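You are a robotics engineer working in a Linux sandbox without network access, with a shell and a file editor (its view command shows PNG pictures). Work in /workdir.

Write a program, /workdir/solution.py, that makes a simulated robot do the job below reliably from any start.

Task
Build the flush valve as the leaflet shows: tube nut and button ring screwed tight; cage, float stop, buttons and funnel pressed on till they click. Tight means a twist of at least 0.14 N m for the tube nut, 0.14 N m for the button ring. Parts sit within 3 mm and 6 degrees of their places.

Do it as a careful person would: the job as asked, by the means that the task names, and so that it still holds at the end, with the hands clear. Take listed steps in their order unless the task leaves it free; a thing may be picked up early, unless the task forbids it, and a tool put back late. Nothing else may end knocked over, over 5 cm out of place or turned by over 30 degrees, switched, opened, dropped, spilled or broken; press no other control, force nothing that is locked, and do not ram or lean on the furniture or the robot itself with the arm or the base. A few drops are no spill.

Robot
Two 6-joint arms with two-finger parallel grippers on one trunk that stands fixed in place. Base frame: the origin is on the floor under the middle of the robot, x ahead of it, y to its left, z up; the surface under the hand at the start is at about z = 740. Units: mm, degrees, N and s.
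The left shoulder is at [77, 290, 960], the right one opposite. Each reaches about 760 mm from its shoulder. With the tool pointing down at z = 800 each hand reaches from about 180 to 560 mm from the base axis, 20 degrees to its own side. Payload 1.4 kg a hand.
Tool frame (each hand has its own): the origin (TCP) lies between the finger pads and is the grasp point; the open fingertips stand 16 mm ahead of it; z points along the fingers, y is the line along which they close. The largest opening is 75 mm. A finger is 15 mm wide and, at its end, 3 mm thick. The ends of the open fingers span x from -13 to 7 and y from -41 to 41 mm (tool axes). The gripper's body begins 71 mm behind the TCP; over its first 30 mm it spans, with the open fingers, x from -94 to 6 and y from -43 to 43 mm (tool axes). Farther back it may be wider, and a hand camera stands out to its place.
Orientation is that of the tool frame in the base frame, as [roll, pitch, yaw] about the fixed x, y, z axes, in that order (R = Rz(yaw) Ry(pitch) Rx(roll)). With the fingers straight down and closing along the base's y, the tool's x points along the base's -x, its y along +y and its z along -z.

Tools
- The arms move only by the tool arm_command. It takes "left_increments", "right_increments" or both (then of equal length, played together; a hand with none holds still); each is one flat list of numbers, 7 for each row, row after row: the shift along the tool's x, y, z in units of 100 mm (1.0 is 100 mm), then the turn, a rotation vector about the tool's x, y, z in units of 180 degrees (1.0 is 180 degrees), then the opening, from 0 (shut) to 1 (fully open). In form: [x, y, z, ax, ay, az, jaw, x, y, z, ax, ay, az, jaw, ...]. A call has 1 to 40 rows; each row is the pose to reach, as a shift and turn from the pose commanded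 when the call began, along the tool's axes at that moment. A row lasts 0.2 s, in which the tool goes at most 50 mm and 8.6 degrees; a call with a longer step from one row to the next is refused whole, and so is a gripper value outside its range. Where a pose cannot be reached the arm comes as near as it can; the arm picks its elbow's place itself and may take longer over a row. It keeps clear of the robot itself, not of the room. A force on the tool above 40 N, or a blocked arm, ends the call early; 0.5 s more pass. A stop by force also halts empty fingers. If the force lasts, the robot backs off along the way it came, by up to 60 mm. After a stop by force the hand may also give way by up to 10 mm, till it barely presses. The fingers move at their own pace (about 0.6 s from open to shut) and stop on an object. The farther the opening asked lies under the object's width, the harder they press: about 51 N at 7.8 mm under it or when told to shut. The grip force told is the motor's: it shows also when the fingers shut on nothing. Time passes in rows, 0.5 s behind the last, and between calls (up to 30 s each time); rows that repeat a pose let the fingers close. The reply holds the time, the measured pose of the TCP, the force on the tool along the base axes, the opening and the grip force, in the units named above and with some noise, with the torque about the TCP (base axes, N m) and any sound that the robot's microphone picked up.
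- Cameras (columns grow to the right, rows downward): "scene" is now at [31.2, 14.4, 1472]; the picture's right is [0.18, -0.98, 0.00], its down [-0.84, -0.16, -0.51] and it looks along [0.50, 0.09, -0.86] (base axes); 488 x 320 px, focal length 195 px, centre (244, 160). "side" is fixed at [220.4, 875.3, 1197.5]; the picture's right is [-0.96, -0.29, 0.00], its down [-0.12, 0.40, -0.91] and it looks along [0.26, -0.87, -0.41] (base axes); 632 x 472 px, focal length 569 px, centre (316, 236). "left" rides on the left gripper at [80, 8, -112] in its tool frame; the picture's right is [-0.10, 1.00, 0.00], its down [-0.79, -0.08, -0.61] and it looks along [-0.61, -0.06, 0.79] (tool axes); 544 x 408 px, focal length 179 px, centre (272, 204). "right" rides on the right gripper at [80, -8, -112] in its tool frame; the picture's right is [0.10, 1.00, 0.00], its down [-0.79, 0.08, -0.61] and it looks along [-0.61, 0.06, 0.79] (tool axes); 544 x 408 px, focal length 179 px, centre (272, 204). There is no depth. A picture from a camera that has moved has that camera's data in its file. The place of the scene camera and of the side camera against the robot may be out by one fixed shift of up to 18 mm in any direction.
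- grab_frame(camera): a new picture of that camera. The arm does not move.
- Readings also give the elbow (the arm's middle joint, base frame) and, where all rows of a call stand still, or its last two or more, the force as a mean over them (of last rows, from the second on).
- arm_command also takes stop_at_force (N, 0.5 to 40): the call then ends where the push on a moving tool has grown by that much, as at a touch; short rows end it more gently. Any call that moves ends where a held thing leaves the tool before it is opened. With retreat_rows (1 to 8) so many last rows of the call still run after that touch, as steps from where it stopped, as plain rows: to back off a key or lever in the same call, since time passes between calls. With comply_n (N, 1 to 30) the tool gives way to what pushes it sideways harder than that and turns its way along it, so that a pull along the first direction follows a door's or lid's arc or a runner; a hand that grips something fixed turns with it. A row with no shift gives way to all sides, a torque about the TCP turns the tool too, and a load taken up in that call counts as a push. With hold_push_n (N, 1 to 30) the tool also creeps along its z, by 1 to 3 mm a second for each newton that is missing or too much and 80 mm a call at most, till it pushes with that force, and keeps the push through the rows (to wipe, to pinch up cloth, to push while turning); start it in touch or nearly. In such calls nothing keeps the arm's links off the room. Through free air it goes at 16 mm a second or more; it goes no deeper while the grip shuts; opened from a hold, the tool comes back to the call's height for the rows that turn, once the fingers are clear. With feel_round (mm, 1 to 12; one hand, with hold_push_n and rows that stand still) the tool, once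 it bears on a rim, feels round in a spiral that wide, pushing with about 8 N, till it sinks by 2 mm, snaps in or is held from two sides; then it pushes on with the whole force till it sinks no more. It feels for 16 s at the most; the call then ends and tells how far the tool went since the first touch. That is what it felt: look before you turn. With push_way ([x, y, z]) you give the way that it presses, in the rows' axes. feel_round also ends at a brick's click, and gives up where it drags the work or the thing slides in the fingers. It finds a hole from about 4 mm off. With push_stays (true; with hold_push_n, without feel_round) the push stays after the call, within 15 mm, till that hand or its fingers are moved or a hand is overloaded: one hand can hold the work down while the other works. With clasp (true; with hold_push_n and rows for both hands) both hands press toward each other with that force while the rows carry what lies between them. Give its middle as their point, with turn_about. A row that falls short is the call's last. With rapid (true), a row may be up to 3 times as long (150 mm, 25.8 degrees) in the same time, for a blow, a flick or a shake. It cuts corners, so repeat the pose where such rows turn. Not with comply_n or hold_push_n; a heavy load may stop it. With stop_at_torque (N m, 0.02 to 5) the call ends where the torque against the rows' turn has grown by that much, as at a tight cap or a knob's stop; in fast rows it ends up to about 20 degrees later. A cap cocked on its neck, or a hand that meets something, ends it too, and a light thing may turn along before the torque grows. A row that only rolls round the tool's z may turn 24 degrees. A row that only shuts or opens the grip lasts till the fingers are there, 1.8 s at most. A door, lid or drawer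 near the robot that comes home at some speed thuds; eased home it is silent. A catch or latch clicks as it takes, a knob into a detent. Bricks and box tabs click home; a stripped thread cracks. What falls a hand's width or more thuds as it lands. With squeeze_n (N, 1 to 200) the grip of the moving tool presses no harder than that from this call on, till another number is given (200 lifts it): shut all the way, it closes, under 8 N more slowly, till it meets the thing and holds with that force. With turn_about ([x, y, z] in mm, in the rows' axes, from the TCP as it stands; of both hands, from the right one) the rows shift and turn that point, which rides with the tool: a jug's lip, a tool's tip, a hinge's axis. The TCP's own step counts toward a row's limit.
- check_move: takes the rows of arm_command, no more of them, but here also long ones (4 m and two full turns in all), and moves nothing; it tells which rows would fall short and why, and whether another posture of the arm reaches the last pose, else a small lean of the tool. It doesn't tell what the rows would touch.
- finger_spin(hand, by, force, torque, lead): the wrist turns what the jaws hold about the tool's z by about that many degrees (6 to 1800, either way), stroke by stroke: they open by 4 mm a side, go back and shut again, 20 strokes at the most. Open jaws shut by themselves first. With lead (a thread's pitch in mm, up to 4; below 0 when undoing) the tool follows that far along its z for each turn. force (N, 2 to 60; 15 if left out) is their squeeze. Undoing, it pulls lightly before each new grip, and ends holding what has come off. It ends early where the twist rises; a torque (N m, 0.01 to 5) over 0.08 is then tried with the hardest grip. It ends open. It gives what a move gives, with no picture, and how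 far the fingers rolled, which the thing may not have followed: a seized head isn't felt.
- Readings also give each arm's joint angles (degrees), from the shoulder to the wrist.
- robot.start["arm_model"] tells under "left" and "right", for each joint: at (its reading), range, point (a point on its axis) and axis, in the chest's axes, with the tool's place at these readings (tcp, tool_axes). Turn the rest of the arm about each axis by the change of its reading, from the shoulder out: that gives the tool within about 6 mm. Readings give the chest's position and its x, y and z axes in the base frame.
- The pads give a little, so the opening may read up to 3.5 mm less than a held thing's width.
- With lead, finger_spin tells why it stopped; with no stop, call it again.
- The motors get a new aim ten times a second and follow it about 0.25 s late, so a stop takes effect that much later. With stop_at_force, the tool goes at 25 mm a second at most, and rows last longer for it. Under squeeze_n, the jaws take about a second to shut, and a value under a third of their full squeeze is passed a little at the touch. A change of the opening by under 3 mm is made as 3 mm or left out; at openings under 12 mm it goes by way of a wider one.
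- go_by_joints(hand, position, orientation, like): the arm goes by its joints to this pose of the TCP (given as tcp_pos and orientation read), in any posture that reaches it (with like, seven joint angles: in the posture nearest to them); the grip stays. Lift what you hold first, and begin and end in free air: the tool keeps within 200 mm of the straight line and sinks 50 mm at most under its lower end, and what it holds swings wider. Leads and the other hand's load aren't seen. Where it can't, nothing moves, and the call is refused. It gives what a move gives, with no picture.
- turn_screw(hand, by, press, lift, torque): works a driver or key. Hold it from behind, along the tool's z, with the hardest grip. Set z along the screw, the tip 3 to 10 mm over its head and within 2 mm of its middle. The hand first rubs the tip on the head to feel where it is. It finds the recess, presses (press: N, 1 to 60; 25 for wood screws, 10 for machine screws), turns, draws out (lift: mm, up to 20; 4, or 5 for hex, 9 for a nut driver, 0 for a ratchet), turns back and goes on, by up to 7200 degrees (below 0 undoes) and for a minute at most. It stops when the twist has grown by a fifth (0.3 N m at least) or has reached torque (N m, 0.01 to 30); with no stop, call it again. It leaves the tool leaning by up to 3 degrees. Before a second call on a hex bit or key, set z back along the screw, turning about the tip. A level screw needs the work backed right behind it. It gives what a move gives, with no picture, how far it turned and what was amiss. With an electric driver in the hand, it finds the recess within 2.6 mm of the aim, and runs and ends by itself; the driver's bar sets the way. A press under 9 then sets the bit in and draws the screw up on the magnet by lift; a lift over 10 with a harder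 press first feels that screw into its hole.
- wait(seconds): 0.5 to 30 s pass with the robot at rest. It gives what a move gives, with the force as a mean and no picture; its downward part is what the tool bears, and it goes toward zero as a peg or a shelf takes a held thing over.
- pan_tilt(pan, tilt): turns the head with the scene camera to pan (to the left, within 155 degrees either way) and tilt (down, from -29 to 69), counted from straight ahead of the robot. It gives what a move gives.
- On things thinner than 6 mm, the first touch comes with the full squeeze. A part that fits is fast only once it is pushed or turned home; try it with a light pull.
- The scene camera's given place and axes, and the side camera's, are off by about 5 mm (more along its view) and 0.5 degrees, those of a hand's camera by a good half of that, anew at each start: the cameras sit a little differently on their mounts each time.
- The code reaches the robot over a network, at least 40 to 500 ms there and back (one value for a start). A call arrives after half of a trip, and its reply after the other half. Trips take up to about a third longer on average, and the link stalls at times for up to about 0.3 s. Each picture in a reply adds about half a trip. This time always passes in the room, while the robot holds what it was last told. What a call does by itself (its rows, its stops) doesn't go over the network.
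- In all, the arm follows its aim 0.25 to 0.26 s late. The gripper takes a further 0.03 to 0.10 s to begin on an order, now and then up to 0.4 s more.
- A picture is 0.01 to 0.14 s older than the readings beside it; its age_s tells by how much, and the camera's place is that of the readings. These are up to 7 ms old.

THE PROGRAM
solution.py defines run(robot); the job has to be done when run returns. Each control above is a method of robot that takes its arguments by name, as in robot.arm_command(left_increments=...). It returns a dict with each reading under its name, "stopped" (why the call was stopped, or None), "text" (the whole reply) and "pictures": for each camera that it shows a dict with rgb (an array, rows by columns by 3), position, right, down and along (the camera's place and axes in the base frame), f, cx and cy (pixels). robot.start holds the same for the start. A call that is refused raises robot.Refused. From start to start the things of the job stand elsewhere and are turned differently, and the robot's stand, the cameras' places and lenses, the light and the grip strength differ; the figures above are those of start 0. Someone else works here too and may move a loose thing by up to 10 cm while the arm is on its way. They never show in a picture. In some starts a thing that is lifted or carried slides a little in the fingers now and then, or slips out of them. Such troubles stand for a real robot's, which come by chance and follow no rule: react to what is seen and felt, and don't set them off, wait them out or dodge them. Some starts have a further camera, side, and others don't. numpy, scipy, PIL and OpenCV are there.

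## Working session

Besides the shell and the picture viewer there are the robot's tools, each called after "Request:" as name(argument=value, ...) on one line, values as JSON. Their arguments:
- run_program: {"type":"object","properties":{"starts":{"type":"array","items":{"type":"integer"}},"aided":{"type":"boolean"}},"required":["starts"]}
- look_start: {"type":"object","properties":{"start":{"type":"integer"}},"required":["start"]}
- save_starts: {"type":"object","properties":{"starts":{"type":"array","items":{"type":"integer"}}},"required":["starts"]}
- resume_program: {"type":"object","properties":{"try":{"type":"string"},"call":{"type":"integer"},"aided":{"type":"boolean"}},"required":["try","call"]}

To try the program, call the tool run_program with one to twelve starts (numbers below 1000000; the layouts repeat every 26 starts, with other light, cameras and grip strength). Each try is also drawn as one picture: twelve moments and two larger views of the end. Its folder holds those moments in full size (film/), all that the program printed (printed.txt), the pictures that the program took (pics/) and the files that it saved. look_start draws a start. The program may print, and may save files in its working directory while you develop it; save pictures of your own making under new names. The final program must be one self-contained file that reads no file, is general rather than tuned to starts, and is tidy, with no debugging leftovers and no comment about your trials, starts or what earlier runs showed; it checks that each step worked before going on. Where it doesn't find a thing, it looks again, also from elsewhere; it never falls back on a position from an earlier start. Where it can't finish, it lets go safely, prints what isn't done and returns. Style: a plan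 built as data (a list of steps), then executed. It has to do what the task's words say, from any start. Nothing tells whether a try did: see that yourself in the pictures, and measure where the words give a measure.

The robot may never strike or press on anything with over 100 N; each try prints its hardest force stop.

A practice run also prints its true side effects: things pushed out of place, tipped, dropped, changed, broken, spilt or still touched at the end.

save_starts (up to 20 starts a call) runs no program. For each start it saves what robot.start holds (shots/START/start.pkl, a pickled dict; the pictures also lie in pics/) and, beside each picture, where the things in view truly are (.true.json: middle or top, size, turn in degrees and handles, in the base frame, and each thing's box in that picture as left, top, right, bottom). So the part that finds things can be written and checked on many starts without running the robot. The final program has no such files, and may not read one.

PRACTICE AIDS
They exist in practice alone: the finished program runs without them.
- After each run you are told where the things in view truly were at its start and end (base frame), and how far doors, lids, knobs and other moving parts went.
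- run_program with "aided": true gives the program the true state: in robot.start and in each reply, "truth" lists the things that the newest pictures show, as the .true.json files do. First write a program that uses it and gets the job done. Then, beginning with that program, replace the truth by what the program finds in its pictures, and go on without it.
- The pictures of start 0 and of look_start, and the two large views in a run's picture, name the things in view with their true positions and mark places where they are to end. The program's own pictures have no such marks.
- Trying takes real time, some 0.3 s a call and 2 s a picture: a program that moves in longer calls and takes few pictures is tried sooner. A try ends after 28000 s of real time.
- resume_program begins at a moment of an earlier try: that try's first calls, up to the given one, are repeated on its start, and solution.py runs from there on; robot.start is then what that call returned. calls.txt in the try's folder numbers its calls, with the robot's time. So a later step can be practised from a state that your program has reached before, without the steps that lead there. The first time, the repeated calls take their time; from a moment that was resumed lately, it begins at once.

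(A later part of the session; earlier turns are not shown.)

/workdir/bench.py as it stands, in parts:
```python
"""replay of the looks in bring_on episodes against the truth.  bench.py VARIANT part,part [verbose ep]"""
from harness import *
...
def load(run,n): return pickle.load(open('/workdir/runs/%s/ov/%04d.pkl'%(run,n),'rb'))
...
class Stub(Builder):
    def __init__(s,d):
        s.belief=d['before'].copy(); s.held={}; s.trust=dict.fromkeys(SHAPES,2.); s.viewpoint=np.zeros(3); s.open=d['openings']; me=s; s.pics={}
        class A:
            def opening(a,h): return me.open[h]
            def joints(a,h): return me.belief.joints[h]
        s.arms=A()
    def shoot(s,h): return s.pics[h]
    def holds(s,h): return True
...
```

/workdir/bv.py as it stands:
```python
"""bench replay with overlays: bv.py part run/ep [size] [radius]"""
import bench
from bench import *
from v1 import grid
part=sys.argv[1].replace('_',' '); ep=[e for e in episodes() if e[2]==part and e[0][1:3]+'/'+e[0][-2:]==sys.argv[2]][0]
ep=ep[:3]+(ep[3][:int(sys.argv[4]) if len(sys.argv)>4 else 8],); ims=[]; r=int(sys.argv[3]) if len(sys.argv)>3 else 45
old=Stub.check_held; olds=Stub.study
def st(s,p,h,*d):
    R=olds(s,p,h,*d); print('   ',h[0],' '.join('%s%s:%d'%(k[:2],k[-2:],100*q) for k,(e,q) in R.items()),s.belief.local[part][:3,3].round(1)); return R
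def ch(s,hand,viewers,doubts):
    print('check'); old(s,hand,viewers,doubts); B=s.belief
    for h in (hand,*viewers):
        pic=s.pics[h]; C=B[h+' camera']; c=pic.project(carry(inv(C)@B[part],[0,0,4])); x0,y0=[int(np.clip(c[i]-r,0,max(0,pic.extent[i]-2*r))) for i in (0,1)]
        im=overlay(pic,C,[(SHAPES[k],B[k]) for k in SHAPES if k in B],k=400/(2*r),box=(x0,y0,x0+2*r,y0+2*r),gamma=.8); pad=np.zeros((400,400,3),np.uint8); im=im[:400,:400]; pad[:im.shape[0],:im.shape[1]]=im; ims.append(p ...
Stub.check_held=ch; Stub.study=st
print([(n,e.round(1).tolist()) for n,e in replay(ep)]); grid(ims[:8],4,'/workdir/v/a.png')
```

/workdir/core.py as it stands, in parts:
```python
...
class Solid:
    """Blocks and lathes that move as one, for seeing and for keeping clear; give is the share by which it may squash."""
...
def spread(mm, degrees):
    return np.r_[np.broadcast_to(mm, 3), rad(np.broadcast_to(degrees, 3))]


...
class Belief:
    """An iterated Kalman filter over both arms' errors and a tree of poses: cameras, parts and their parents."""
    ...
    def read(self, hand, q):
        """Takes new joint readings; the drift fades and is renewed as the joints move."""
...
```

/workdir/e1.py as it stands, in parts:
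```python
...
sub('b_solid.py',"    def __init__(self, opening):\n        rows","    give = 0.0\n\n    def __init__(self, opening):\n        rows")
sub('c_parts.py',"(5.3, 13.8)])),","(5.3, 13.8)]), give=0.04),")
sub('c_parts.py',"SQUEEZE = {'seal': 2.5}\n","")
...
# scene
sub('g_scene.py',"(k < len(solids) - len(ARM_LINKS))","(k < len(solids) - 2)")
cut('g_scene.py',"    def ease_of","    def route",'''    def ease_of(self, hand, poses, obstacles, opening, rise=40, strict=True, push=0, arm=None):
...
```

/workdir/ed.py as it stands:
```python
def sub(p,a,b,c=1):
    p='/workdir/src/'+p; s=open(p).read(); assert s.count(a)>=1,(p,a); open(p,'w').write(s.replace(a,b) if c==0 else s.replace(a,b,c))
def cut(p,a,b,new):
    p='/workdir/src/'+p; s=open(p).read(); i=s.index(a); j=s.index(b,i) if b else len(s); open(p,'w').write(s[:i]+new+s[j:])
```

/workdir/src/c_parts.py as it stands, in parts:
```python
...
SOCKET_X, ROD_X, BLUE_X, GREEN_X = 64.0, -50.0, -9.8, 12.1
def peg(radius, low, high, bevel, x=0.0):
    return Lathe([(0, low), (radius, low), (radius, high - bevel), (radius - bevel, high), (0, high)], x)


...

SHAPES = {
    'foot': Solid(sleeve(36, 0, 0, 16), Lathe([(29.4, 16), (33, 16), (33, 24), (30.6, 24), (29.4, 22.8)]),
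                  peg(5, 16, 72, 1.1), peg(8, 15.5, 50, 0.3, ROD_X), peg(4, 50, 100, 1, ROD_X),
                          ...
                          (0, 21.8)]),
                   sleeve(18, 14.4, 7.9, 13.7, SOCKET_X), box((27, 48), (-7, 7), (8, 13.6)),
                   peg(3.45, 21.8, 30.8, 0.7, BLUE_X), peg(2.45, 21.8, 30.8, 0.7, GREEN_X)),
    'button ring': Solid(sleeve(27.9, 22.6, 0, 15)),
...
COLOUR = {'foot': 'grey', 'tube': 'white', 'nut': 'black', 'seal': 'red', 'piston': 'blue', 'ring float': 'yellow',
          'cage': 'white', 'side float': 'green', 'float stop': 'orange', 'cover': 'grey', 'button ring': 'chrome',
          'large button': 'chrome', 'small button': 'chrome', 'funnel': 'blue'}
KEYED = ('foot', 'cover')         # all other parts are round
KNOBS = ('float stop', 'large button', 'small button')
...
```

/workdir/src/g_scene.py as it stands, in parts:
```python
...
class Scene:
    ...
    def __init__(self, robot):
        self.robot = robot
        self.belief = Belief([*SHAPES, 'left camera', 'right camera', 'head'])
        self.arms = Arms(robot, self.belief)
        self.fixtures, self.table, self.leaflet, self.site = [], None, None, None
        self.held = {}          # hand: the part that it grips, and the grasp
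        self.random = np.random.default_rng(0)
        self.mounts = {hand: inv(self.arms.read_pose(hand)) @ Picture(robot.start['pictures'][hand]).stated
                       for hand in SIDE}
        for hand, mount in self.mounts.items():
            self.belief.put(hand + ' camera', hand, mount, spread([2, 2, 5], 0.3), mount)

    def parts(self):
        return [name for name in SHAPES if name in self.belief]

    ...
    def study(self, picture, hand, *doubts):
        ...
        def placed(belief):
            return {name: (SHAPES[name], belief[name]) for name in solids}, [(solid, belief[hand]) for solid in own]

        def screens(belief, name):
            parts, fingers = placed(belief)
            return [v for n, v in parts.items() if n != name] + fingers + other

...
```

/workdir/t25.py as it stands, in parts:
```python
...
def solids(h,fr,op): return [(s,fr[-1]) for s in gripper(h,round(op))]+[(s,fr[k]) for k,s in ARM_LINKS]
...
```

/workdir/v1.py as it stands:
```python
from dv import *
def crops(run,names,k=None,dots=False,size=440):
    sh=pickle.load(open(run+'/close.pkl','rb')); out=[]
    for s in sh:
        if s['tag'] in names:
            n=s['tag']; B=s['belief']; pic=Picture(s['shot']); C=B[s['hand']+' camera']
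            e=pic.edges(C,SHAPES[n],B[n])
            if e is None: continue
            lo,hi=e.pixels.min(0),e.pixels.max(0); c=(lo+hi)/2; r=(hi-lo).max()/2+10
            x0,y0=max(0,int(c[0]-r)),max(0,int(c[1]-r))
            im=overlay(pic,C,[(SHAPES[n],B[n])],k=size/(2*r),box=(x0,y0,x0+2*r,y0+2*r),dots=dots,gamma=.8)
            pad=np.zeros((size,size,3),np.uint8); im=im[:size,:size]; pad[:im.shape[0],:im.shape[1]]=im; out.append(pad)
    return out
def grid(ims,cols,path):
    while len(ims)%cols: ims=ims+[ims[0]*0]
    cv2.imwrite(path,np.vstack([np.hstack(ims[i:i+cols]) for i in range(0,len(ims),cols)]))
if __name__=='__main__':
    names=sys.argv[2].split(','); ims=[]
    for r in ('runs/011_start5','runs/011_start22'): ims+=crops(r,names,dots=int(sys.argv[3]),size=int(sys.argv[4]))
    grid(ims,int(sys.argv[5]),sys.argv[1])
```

View /workdir/v/a.png

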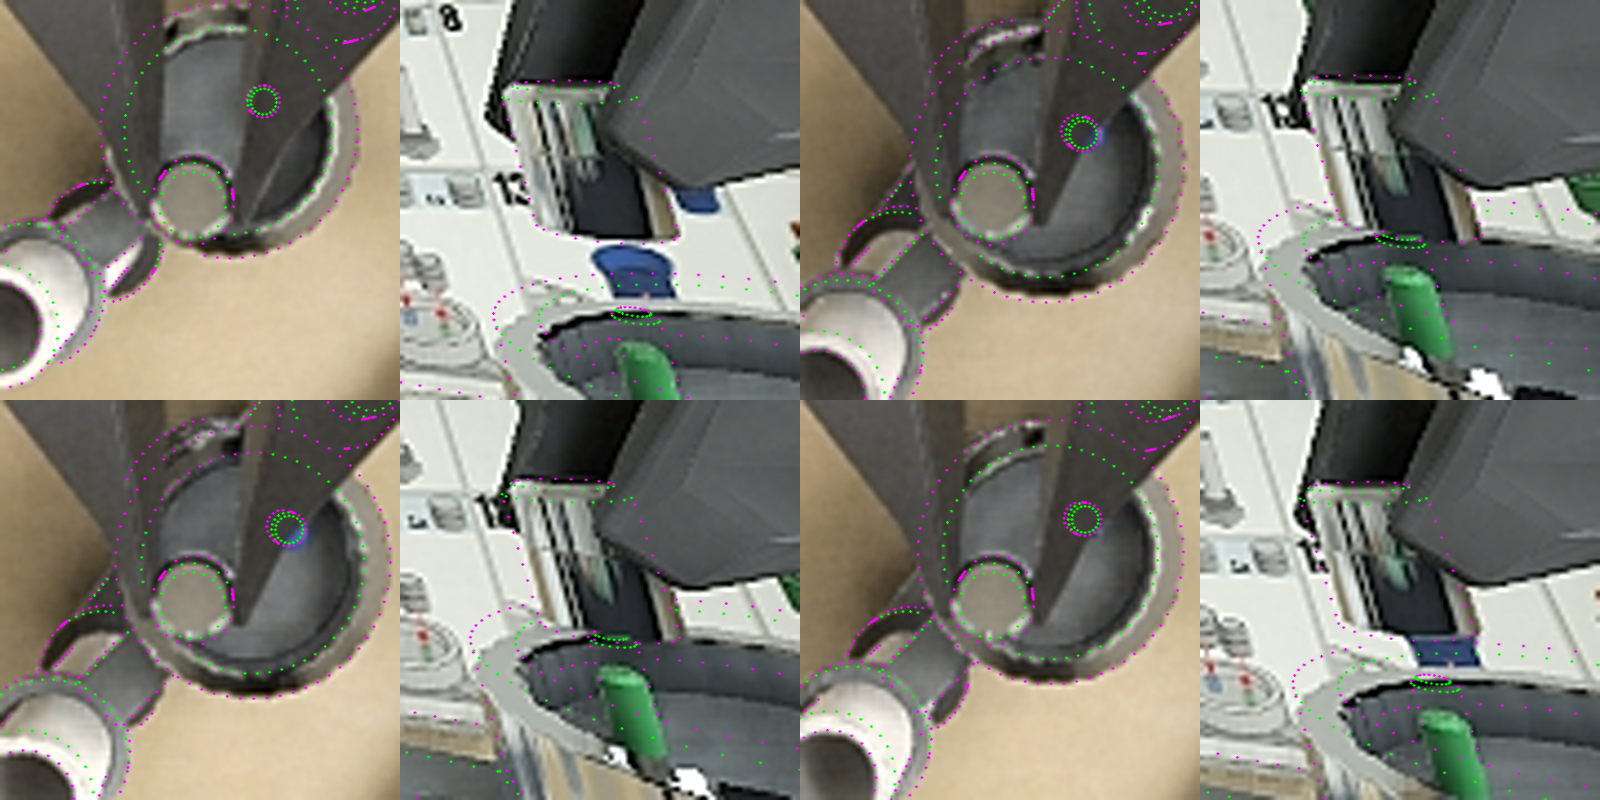

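```bash
cd /workdir && cat src/h_find.py
```

```text
# ---------------------------------------------------------------- finding things

TABLE_HALF = np.array([357, 710.0])
TABLE_TOP = Solid(box((-357, 357), (-710, 710), (-1, 0)))
WALLS = Solid(box((365, 600), (-1000, 1000), (0, 900)), box((-600, 600), (-1100, -810), (0, 900)))
LEAFLET = Solid(Block([(x + t, y, z) for x, z in ((0, 0), (138, 263)) for y in (-210, 210) for t in (0, 4)]))
LEAFLET_ROOM = Solid(Block([(x, y, z) for x, z in ((-6, 0), (136, 272), (155, 272), (200, 0)) for y in (-222, 222)]))
UNSEEN = Solid(box((150, 900), (-800, 800), (-200, 6)))       # lifted to the height of the parts not yet found
LOOKOUTS = (290, 470, 30, 5), (450, 420, 0, 25), (300, 280, -10, 0), (470, 250, -25, 25), (440, 60, -10, 25), (300, 60, -30, 0)
SPOTS = np.mgrid[200:761:70, -630:631:70, TABLE:TABLE + 1].reshape(3, -1).T
CHANCE, SURE = 0.38, 1.2       # the score that a wrong pose may get; the evidence that settles where a part is


def overhead(picture):
    """The picture as a camera in the same place would take it if it looked straight down, at 4 mm a pixel."""
    eye = picture.stated[:3, 3]
    v, u = np.mgrid[:330, :560]
    ground = np.dstack([1400.0 - 4 * v, 1120.0 - 4 * u, 0 * u + TABLE])
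    return Picture(dict(rgb=picture.sample(picture.rgb, picture.project(carry(inv(picture.stated), ground))),
                        f=(eye[2] - TABLE) / 4, cx=(1122 - eye[1]) / 4, cy=(1402 - eye[0]) / 4, position=eye,
                        right=[0, -1, 0], down=[-1, 0, 0], along=[0, 0, -1]))


def locate(picture, camera, solid, colour, guesses, reach, screens=()):
    """Slides each guessed pose over the table by up to reach pixels; returns pairs of score and pose, best first."""
    found = []
    for T in guesses:
        edges = picture.edges(camera, solid, T, screens)
        if edges:
            (score, offset), = peaks(picture.scores(edges, colour, reach), 1)
            middle = carry(T, edges.points.mean(0))
            moved = picture.on_level(camera, picture.project(carry(inv(camera), middle)) + offset, middle[2])
            found.append((score * min(1, 0.3 + edges.seen), shift(*moved - middle) @ T))
    return sorted(found, key=lambda pair: -pair[0])


def find_furniture(picture):
    """The poses of the table and of the leaflet on it, and the worse of their scores."""
    top = overhead(picture)

    def best(solid, colour, guesses, reach, yaws):
        score, T = locate(top, top.stated, solid, colour, guesses, reach)[0]
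        for _ in range(2):
            score, T = locate(top, top.stated, solid, colour, T @ turn('z', yaws), 8)[0]
        return score, T

    guesses = shift(600, 0, TABLE) @ turn('z', np.arange(-60, 61, 2))
    score, table = best(TABLE_TOP, 'wood', guesses, 65, np.arange(-1, 1.1, 0.5))
    guesses = [table @ shift(x, y) @ turn('z', yaw) for x in (0, 150) for y in range(-450, 451, 150) for yaw in (-8, -3, 3, 8)]
    second, leaflet = best(LEAFLET, 'white', guesses, 35, np.arange(-4, 4.1))
    return table, leaflet, min(score, second)


def bare(picture, camera, screens):
    """Where in the picture the screens leave the nearer part of the table in sight."""
    width, height = picture.extent
    P = picture.on_level(camera, np.mgrid[1.5:width:4, 1.5:height:4].T, TABLE)
    points, eye = P.reshape(-1, 3), camera[:3, 3]
    free = norm(points - eye, axis=1) < 650
    for solid, T in screens:
        free[free] = ~solid.hides(carry(inv(T), points[free]), carry(inv(T), eye))
    return cv2.erode(np.kron(free.reshape(P.shape[:2]), np.ones((4, 4))).astype(np.uint8), np.ones((5, 5))) > 0


def patches(mask):
    """The pixels of each patch in a mask."""
    count, labels, stats, _ = cv2.connectedComponentsWithStats(
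        cv2.morphologyEx(mask.astype(np.uint8), cv2.MORPH_CLOSE, np.ones((3, 3))))
    return [np.argwhere(labels == k)[:, ::-1] for k in range(1, count) if 15 < stats[k, cv2.CC_STAT_AREA] < 25000]


def sightings(picture, camera, name, patch, screens):
    """The poses, for each way of resting, in which a part may explain a patch of its colour."""
    solid = SHAPES[name]

    def silhouette(T):
        return cv2.convexHull(picture.project(carry(inv(camera) @ T, solid.extremes)).astype(np.float32))

    def slide(T, yaws, reach):
        middle = shift(*carry(T, solid.middle))
        guesses = [S for S in middle @ turn('z', yaws) @ inv(middle) @ T if 0.12 < area / cv2.contourArea(silhouette(S)) < 3]
        return locate(picture, camera, solid, COLOUR[name], guesses, reach, screens)

    area = cv2.contourArea(cv2.convexHull(patch.astype(np.int32)))
    for rest in (R for R in rests(name) if name not in REVERSIBLE or tilt(R) < 170):
        spot = picture.on_level(camera, patch.mean(0), carry(rest, solid.middle)[2])
        reach = int(0.7 * solid.radius * picture.focal / norm(spot - camera[:3, 3])) + 4
        turned = name in KEYED or lying(rest)
        found = slide(shift(*spot[:2]) @ rest, np.arange(0, 360, 15) if turned else [0], reach)[:2]
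        if turned and found:
            found += slide(found[0][1], [180], reach)
            found = [pair for _, T in found for pair in slide(T, np.arange(-8, 9, 4), 3 + reach // 8)[:1]]
        yield from (T for score, T in found if score > CHANCE)


@dataclass
class Sight:
    """A picture of the table, the camera's pose, and the solids that hide some of it."""
    picture: Picture
    camera: np.ndarray
    screens: list

    def evidence(self, name, T):
        """How much this picture speaks for a part's being at T, or against it."""
        edges = self.picture.edges(self.camera, SHAPES[name], T, self.screens)
        if not edges:
            return 0.0
        score = self.picture.scores(edges, COLOUR[name], 3).max() * (1 if tilt(T) < 20 else 0.92)
        return (score - CHANCE) * edges.seen ** 2 * min(300 / norm((T - self.camera)[:3, 3]), 1.6)


@dataclass
class Lead:
    """A pose that a part may have, and the evidence for it."""
    name: str
    pose: np.ndarray
    weight: float = 0.0

    def weigh(self, sights):
        for sight in sights:
            if self.weight > -0.6:
                self.weight += sight.evidence(self.name, self.pose)
        return self


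def alike(name, A, B):
    """Whether two poses of a part may be two sightings of the same."""
    axis, middle = 0 if name in KEYED else 2, SHAPES[name].middle
    agree = A[:3, axis] @ B[:3, axis]
    return norm(carry(A, middle) - carry(B, middle)) < 45 and (abs(agree) if name in REVERSIBLE else agree) > 0.8


def overlap(name, T, other, S):
    return clearance(SHAPES[name], T[None], [(SHAPES[other], S)])[0] < 0 or (
        norm(carry(T, SHAPES[name].middle)[:2] - carry(S, SHAPES[other].middle)[:2]) < 25)


class Finder(Scene):
    """Finds the parts, and notices when one is no longer where it was."""

    def __init__(self, robot):
        super().__init__(robot)
        self.trust = dict.fromkeys(SHAPES, 0.0)     # how much speaks for each part's being where it is believed to be
        self.album, self.leads = [], []             # the pictures of the search that is under way, and what they suggest
        self.covered = np.zeros(len(SPOTS))         # how well each spot on the table has been searched
        self.unproven = set()                       # knobs that may rest the other way round than believed
        self.viewpoint = np.zeros(3)

    def bottom(self, name):
        """The lowest of the parts that are put together with this one."""
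        while self.belief.parent[name] in SHAPES:
            name = self.belief.parent[name]
        return name

    def family(self, name):
        return [other for other in self.parts() if self.bottom(other) == self.bottom(name)]

    def loose(self, name):
        return name not in self.belief or self.family(name) == [name] and not self.root(name)

    def unsure(self):
        return [name for name in SHAPES if self.trust[name] < SURE and self.loose(name)]

    def lose(self, name):
        """Stops trusting where a part is; the search for it begins there."""
        self.covered = norm(SPOTS[:, :2] - self.belief[name][:2, 3], axis=1) / 100
        self.trust[name] = 0.0

    def dropped(self, name):
        self.lose(name)
        self.belief.forget(name)
        self.unproven |= {name} & set(KNOBS)

    def inside_table(self, points):
        """How far inside the table's edges each point (x, y) is."""
        return (TABLE_HALF - abs((points - self.table[:2, 3]) @ self.table[:2, :2])).min(-1)

    def settle(self, name):
        """Takes in that a part rests on the table."""
        belief = self.belief
        rest = min(rests(name), key=lambda R: abs(tilt(R) - tilt(belief[name])))
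        if lying(rest):
            belief.pin(name, lambda T: T[2, 2:] - rest[2, 2:], [0.002, 0.1])
        else:
            belief.pin(name, lambda T: T[2, [0, 1, 3]] - rest[2, [0, 1, 3]], [0.001, 0.001, 0.1])

    def look(self, hand, *doubts):
        """Loose parts that new viewpoints should show and don't come into doubt."""
        rating, eye = super().look(hand, *doubts), self.belief[hand + ' camera'][:3, 3]
        if norm(eye - self.viewpoint) > 60:
            self.viewpoint = eye
            for name, (edges, share) in rating.items():
                if self.loose(name) and edges.seen > 0.8 and edges.size > 15:
                    self.trust[name] = min(self.trust[name] + share - FAIR, SURE + 1)
        return rating

    def discover(self, picture, hand, names):
        """Searches a picture for these parts, and puts each where all pictures together speak most for it."""
        belief = self.belief
        self.study(picture, hand)
        camera = belief[hand + ' camera']
        placed = {name: belief[name] for name in self.parts() if name not in names}
        sight = Sight(picture, camera, self.arm_solids(hand, self.arms.joints(hand))[:2] + self.other_arm(hand)
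                      + [(LEAFLET, self.leaflet)] + [(SHAPES[name], T) for name, T in placed.items()])
        free, X = bare(picture, camera, sight.screens), carry(inv(camera), SPOTS)
        pixels = picture.project(X)
        self.covered += picture.inside(pixels, 15) * picture.sample(np.float32(free), pixels) * (250 / norm(X, axis=1)) ** 2
        self.album = [sight] + self.album[:15]
        new = [Lead(name, belief[name]) for name in names if name in belief]
        new += [Lead(name, T) for name in names for patch in patches((picture.tint(COLOUR[name]) > 0.5) & free)
                if self.inside_table(picture.on_level(camera, patch.mean(0), TABLE + 10)[:2]) > -25
                for T in sightings(picture, camera, name, patch, sight.screens)]
        self.leads = ([lead.weigh([sight]) for lead in self.leads if lead.name in names and lead.weight > 0]
                      + [lead.weigh(self.album) for lead in new])
        self.leads.sort(key=lambda lead: -lead.weight)
        chosen = {}
        for lead in self.leads:
            name, T = lead.name, lead.pose
            if lead.weight > 0.1 and not any(overlap(name, T, other, S) for other, S in placed.items() if other != name):
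                if name not in chosen:
                    chosen[name], placed[name], self.trust[name] = lead, T, lead.weight
                elif not alike(name, T, placed[name]):
                    self.trust[name] = min(self.trust[name], 4 * (chosen[name].weight - lead.weight))
        for name in names:
            if name in belief and name in chosen and not alike(name, belief[name], placed[name]):
                belief.forget(name)
            if name in chosen and name not in belief:
                belief.put(name, hand + ' camera', inv(camera) @ placed[name], spread(10, 6))
                belief.attach(name, None)
                self.settle(name)
                self.unproven |= {name} & set(KNOBS) if lying(placed[name]) else set()
            self.trust[name] *= name in chosen
        self.study(picture, hand)

    def furnish(self, unseen=()):
        """Sets the fixed obstacles, with a lid over the table as high as the tallest of the unseen parts."""
        heights = [np.ptp(SHAPES[name].corners, axis=0)[[1, 2]].max() + 24 * (not self.loose(name)) for name in unseen]
        self.fixtures = [(UNSEEN, shift(z=TABLE + height)) for height in sorted(heights)[-1:]]
        if self.table is not None:
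            self.fixtures += [(WALLS, self.table), (LEAFLET_ROOM, self.leaflet)]

    def survey(self):
        """Finds the furniture with the head's camera, and takes pictures all over the table with the hands' cameras."""
        self.furnish(SHAPES)
        for hand in SIDE:
            self.park(hand)
        views, tour = [], []
        for pan, down_by in ((0, 58), (12, 52), (-12, 52)):
            self.robot.pan_tilt(pan=pan, tilt=down_by)
            picture = self.frame('scene')
            views.append((*find_furniture(picture), picture))
            if views[-1][2] > 0.5:
                break
        self.table, self.leaflet, _, overview = max(views, key=lambda view: view[2])
        self.furnish(SHAPES)
        for hand, side in SIDE.items():
            for x, y, heading, lean in LOOKOUTS:
                with suppress(NoWay):
                    self.travel(hand, shift(x, y * side, 940) @ down(heading * side, lean))
                    tour.append((hand, self.shoot(hand), self.arms.joints(hand)))
            self.park(hand)
        self.chart(tour, overview)

    def chart(self, tour, overview):
        """Goes through the pictures twice: the bright parts first serve to calibrate the cameras, then all are sought."""
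        belief, now = self.belief, dict(self.belief.joints)
        for names in ([name for name in SHAPES if COLOUR[name] in HUES], SHAPES):
            self.album, self.leads, self.trust = [], [], dict.fromkeys(SHAPES, 0.0)
            for hand, picture, joints in tour:
                belief.read(hand, joints)
                self.calibrate(hand, picture)
                self.discover(picture, hand, [name for name in self.unsure() if name in names])
                belief.read(hand, now[hand])
            belief.put('head', None, overview.stated, spread(14, 1.2))
            solids = {name: (SHAPES[name], COLOUR[name]) for name in self.parts()}
            overview.stated = align(belief, overview, 'head', solids, lambda *_: [])[0]['head']
            self.table, self.leaflet, _ = find_furniture(overview)

    def approach(self, point, merit, distances, but=()):
        """Takes either hand to where it sees a point; returns that hand, or None."""
        for hand in sorted(SIDE, key=lambda hand: norm(point[:2] - shoulder(hand)[:2])):
            for crowded in (True, False):
                if not self.busy(hand) and self.go_and_see(hand, point, merit, distances=distances, but=but):
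                    return hand
                if crowded and norm((self.belief[OTHER[hand]][:3, 3] - point)[:2]) < 250:
                    self.park(OTHER[hand])
        return None

    def overlook(self, point, radius, but):
        """Takes a hand to a view from above, and from a side picked by chance, of all within a radius of the point."""
        side, near = unit(self.random.normal(size=2)), max(160, 4.5 * radius)
        return self.approach(point, lambda way: 0.7 * way[:, :2] @ side - 2 * abs(way[:, 2] - 0.8),
                             near + np.array([0, 50, 110, 180]), but)

    def relocate(self):
        """Finds the valve again after it has been moved."""
        family = self.family('foot')
        self.furnish(family)
        for _ in range(6):
            hand = self.overlook(carry(self.belief['foot'], [0, 0, 50]), 65, family)
            if hand and self.sees(hand, 'foot', 60, range(0, 360, 20)):
                self.trust['foot'] = 2 * SURE
                break
        self.furnish()

    def search(self, *needed):
        """Looks at the parts in doubt from new sides, and over the table for the missing, till all are known."""
        belief, visits = self.belief, dict.fromkeys(SHAPES, 0)
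        if self.trust['foot'] < SURE and not self.loose('foot'):
            self.relocate()
        for _ in range(40):
            unsure = self.unsure()
            wanted = [name for name in unsure if name in needed or visits[name] < 8 or name == 'foot']
            if not wanted:
                break
            self.furnish(unsure)
            name = min(wanted, key=lambda name: visits[name] + 2.5 * (name not in belief))
            visits[name] += 1
            if name in belief and (visits[name] == 1 or self.trust[name] > 0 and visits[name] % 4):
                hand = self.overlook(carry(belief[name], SHAPES[name].middle), SHAPES[name].radius, unsure)
            else:
                spot = SPOTS[(self.covered + 99 * (self.inside_table(SPOTS[:, :2]) < 0)).argmin()]
                self.covered += 0.7 * (norm(SPOTS - spot, axis=1) < 80)
                hand = self.overlook(spot, 50, unsure)
            if hand:
                self.discover(self.shoot(hand), hand, unsure)
            if visits[name] > 5 and self.trust[name] > SURE / 2:
                self.trust[name] = SURE
        self.album, self.leads = [], []
        self.furnish()
        missing = [name for name in ('foot', *needed) if self.trust[name] < SURE / 4 and name in self.unsure()]
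        if missing:
            raise Trouble('cannot find the ' + ' and the '.join(missing))

    def hollowness(self, name, top):
        """How much one end of a knob looks like the one with the bore, or None if it can't be seen."""
        profile, belief = SHAPES[name].pieces[0].profile, self.belief
        bore, (radius, height) = profile[1, 0], profile.max(0)
        outward = belief[name][:3, 2] * (1 if top else -1)
        hand = self.approach(carry(belief[name], [0, 0, height * top]), lambda way: 3 * (way @ outward).clip(None, 0.85),
                             (130, 160, 200), [name])
        if hand and self.sees(hand, name):
            picture, M = self.shoot(hand), inv(belief[hand + ' camera']) @ belief[name]
            if unit(-M[:3, 3]) @ M[:3, 2] * (1 if top else -1) > 0.4:
                a = np.linspace(0, 2 * np.pi, 24, endpoint=False)
                inner, outer = (picture.sample(picture.rgb, picture.project(carry(
                    M, np.c_[r * np.cos(a), r * np.sin(a), 0 * a + height * top]))) for r in (0.45 * bore, (bore + radius) / 2))
                face = np.median(outer, axis=0)
                return np.median(norm(inner - face, axis=1)) / (norm(face) + 30)
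        return None

    def check_ends(self, name):
        """Looks from close by which way round a knob rests; it stays unproven till that was seen with it standing."""
        belief, votes = self.belief, 0.0
        up = belief[name][2, 2]
        for sign in (1, -1):
            value = self.hollowness(name, sign > 0) if sign * up > -0.5 and abs(votes) < 0.2 else None
            votes += 0 if value is None else sign * (0.3 - value)
        if votes < 0:
            middle = shift(*SHAPES[name].middle)
            belief.local[name] = belief[name] @ middle @ turn('x', 180) @ inv(middle)
        if votes and not lying(belief[name]):
            self.unproven.discard(name)

    def likeness(self, rating, name):
        """How well a picture bears out a part and its family."""
        return mean_share([rating[other] for other in self.family(name) if other in rating])

    def sees(self, hand, name, mm=30, yaws=(0, -15, 15, -30, 30)):
        """Whether a new picture shows the part within about so many mm and such turns; the belief follows it."""
        picture, belief, base = self.shoot(hand), self.belief, self.bottom(name)
        best = self.likeness(self.study(picture, hand, (base, spread([4, 4, 0.1], [0.1, 0.1, 6]))), name), belief.copy()
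        if best[0] > (FAIR if mm <= 30 else 0.6):
            return True
        before, turned = belief.copy(), base in KEYED or lying(belief[base])
        for yaw in yaws if turned else (0,):
            belief.become(before.copy())
            middle = shift(*carry(belief[base], SHAPES[base].middle))
            belief.local[base] = middle @ turn('z', yaw) @ inv(middle) @ belief[base]
            belief.loosen(base, spread([mm, mm, 0.1], [0.1, 0.1, 8]))
            best = max(best, (self.likeness(self.study(picture, hand), name), belief.copy()), key=lambda pair: pair[0])
        belief.become(best[1] if best[0] > 0.55 else before)
        return best[0] > 0.55
```

```bash
cd /workdir && python3 - <<'E'
from ed import *
sub('c_parts.py',"""SHAPES = {
""","""STEMS = {'blue stem': peg(3.45, 21.8, 30.8, 0.7, BLUE_X), 'green stem': peg(2.45, 21.8, 30.8, 0.7, GREEN_X)}
SHAPES = {
""")
sub('c_parts.py',"""box((27, 48), (-7, 7), (8, 13.6)),
                   peg(3.45, 21.8, 30.8, 0.7, BLUE_X), peg(2.45, 21.8, 30.8, 0.7, GREEN_X)),""","""box((27, 48), (-7, 7), (8, 13.6)), *STEMS.values()),""")
sub('c_parts.py',"""KEYED = (""","""MARKS = {name: (Solid(stem), name.split()[0]) for name, stem in STEMS.items()}     # the cover's stems stand out by colour
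KEYED = (""")
sub('g_scene.py',"Belief([*SHAPES, 'left camera'","Belief([*SHAPES, *MARKS, 'left camera'")
sub('g_scene.py',"""spread([2, 2, 5], 0.3), mount)
""","""spread([2, 2, 5], 0.3), mount)
        for name in MARKS:
            self.belief.put(name, 'cover', np.eye(4), np.zeros(6))
""")
sub('g_scene.py',"""        solids = {name: (SHAPES[name], COLOUR[name]) for name in self.parts()}
        own,""","""        solids = {name: (SHAPES[name], COLOUR[name]) for name in self.parts()}
        solids.update(MARKS if 'cover' in solids else {})
        own,""")
sub('g_scene.py',"return {name: (SHAPES[name], belief[name]) for name in solids}, [","return {name: (SHAPES[name], belief[name]) for name in self.parts()}, [")
sub('g_scene.py',"if n != name] + fingers","if n != ('cover' if name in MARKS else name)] + fingers")
s=open('bench.py').read()
s=s.replace("        s.arms=A()\n","""        s.arms=A(); B=s.belief; B.slot=dict(B.slot)
        for k in MARKS:
            if k not in B.slot: n=len(B.cov); B.slot[k]=slice(n,n+6); B.cov=np.pad(B.cov,(0,6)); B.put(k,'cover',np.eye(4),np.zeros(6))
""")
open('bench.py','w').write(s)
E
python3 -c "import dv"; python3 bv.py small_button 32/73 45 10; time python3 bench.py new large_button,small_button,button_ring
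```

```text
check
    r tube:91 nuut:94 coer:52 bung:104 smon:76 [-5.8  0.1 23.6]
    l tube:71 cage:44 coer:55 bung:71 smon:50 blem:82 grem:72 [-5.2 -0.  22.4]
    r tube:91 nuut:94 coer:52 bung:104 smon:78 [-5.8  0.1 23.4]
    l tube:70 cage:60 coer:54 bung:82 smon:85 blem:90 grem:68 [-4.  -0.1 20.8]
check
    r foot:70 tube:82 nuut:87 coer:62 bung:87 smon:82 [-4.  -0.1 20.8]
    l tube:73 cage:56 coer:64 bung:85 smon:64 blem:88 grem:77 [-4.2 -0.1 20.9]
check
    r foot:68 tube:81 nuut:83 coer:63 bung:94 smon:72 [-4.1 -0.1 20.8]
    l tube:74 cage:55 coer:60 bung:88 smon:69 blem:84 grem:80 [-4.1 -0.1 20.8]
check
    r tube:88 nuut:80 coer:62 bung:100 smon:71 [-4.1 -0.1 20.8]
    l tube:72 cage:54 coer:64 bung:92 smon:50 blem:90 grem:79 [-4.  -0.1 20.8]
    r tube:88 nuut:84 coer:63 bung:100 smon:66 [-4.2 -0.1 21.2]
    l tube:72 cage:54 coer:64 bung:94 smon:58 blem:90 grem:79 [-3.3 -0.1 20.4]
check
    r tube:83 nuut:80 coer:64 bung:91 smon:67 [-4.  -0.1 20.9]
    l tube:68 cage:53 coer:65 bung:85 smon:90 blem:89 grem:90 [-3.9 -0.1 20.6]
[(1032, [-0.7, 0.6, 0.9]), (1036, [-0.9, 0.8, -0.1]), (1040, [-1.3, 1.7, -0.4]), (1044, [-0.9, -0.0, 0.5])]
large button n 106 xy [0.6 1.9 3.1] z [ 0.5  1.2 18.3] bad 12.3% 29/52:5/5 30/62:1/4 30/65:7/7
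small button n 146 xy [0.6 1.2 1.6] z [0.4 1.3 2.2] bad 2.1% 30/69:2/2 32/73:1/4
button ring  n  60 xy [0.6 1.2 1.4] z [0.3 0.9 1.1] bad 0.0% 
cpu 308
real	2m36.514s
user	5m6.303s
sys	0m1.935s
```

```bash
cd /workdir && python3 bv.py large_button 29/52 60 8; cp v/a.png v/b.png; python3 bv.py large_button 30/65 60 4; python3 - <<'E'
import cv2,numpy as np
a,b=cv2.imread('/workdir/v/b.png'),cv2.imread('/workdir/v/a.png'); cv2.imwrite('/workdir/v/a.png',np.vstack([a[:400],b[:400]]))
E
```

```text
check
    l foot:93 tube:81 cage:95 coer:71 bung:94 laon:91 smon:75 fuel:82 blem:75 [ 7.8  0.1 24.7]
    r tube:90 cage:99 coer:81 bung:82 laon:85 smon:76 blem:80 [ 7.9  0.1 24.5]
check
    l foot:77 tube:81 cage:95 coer:76 bung:97 laon:76 smon:72 fuel:84 [ 7.9  0.1 24.5]
    r tube:85 cage:99 coer:80 bung:78 laon:82 smon:69 blem:78 [ 7.9  0.1 24.5]
check
    l foot:90 tube:66 cage:90 coer:81 bung:99 laon:81 smon:70 fuel:88 [ 7.9  0.2 24.5]
    r tube:90 cage:99 coer:80 bung:81 laon:87 smon:64 blem:98 [ 7.9  0.2 24.5]
check
    l tube:74 cage:97 coer:78 bung:98 laon:89 smon:85 fuel:86 [ 8.   0.2 24.5]
    r tube:84 cage:97 coer:69 bung:86 laon:76 smon:60 [ 8.1  0.2 24.3]
[(1182, [-0.5, 0.1, 0.2]), (1187, [-0.1, 0.3, 0.7]), (1191, [0.0, -0.6, 0.4])]
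check
    r foot:42 tube:83 nuut:94 coer:76 bung:91 laon:37 smon:81 [-7.1 -0.1 20.8]
    l coer:0 bung:77 laon:81 smon:0 fuel:86 blem:75 [-7.1 -0.3 20.3]
    r foot:42 tube:83 nuut:94 coer:76 bung:90 laon:59 smon:78 [-9.9 -0.1 20.7]
    l coer:0 bung:55 laon:67 smon:0 fuel:84 blem:87 [-9.6 -0.  20.2]
check
    r foot:58 tube:80 nuut:94 coer:84 bung:90 laon:74 smon:74 [-7.  -0.3 20.3]
    l coer:57 bung:72 laon:57 fuel:88 blem:71 [-7.  -0.4 20.2]
[(1306, [-2.0, 2.1, 0.8])]
```

View /workdir/v/a.png

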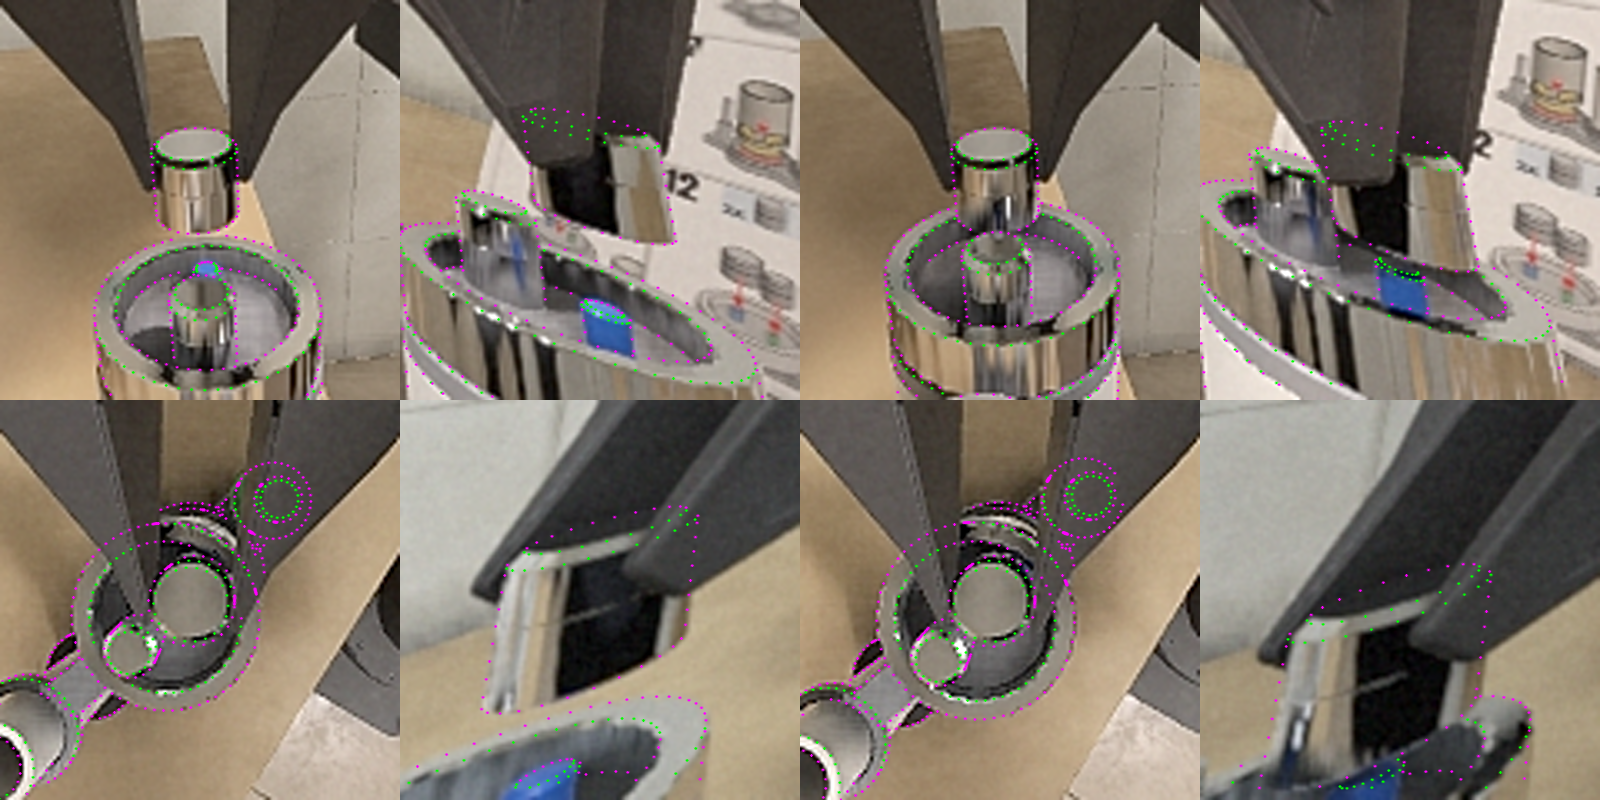

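```bash
cd /workdir && sed -i 's/==sys.argv\[2\]\]\[0\]/==sys.argv[2]][-1]/' bv.py && python3 bv.py large_button 29/52 60 4; python3 bench.py rec large_button 29/52; python3 -c "
from bench import *
print(load('030_start65',1306)['truth']['large button'])"
```

```text
check
    r foot:66 cage:89 siat:88 flop:87 coer:67 bung:94 laon:80 blem:80 [ 3.6  0.1 25.9]
    l coer:74 bung:93 laon:64 smon:74 blem:82 [ 3.2  0.1 26.7]
check
    r foot:73 cage:79 siat:80 flop:81 coer:72 bung:86 laon:0 [ 3.2  0.1 26.7]
    r foot:73 cage:79 siat:80 flop:81 coer:72 bung:86 laon:0 [ 3.2  0.1 26.7]
    r foot:73 cage:79 siat:80 flop:81 coer:72 bung:86 laon:0 [ 3.2  0.1 26.7]
    r foot:73 cage:79 siat:80 flop:80 coer:69 bung:87 laon:63 smon:0 [10.6  0.  39.6]
check
    r foot:72 cage:80 siat:78 flop:82 coer:71 bung:92 laon:57 smon:0 [10.9  0.  39.2]
    r foot:73 cage:80 siat:78 flop:82 coer:71 bung:92 laon:61 smon:0 [11.   0.  39.1]
[(1410, [-1.8, -3.7, -13.2]), (1411, [-2.0, -4.0, -13.2])]
large button n  24 xy [0.5 1.2 3.8] z [0.6 1.  3.1] bad 4.2% 29/52:1/5
029_start52 1182[-0.2  0.   0.2] 1187[0.2 0.4 0.9] 1191[-0.  -0.3  0.6] 1196[-0.  -0.6  0.7] 1201[ 0.6 -1.1  0.1] 1206[-0.3 -0.4  0.4] 1211[-0.2 -0.7  0.6] 1216[-0.5 -0.2  0.2] 1221[0.3 0.  0.9] 1226[-0.1 -0.5  0.4] 1231[-0.1 -0.4  0.6] 1236[ 0.1 -0.1  1.1] 1241[-0.4 -0.4  0.1] 1246[-0.1  0.4  0.3] 1251[-0.6 -0.5  1. ] 1255[-0.4 -0.5  0.4] 1259[-0.3 -0.2  0.2] 1264[0.  0.4 0.3] 1269[ 0.  -0.1  0.8]
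029_start52 1410[ 0.6 -0.4  1.1] 1413[-4.8 -8.3 -7.4] 1417[ 0.4 -0.9  0.8] 1421[ 1.1 -0.6  1. ] 1425[ 0.6 -0.6  0.6]
cpu 0
{'name': 'large flush button', 'centre': [343.0, 66.0, 892.0], 'size': [21.0, 21.0, 19.0], 'yaw': 36.0, 'tilt': 1, 'foot_top_z': [882.0, 902.0]}
```

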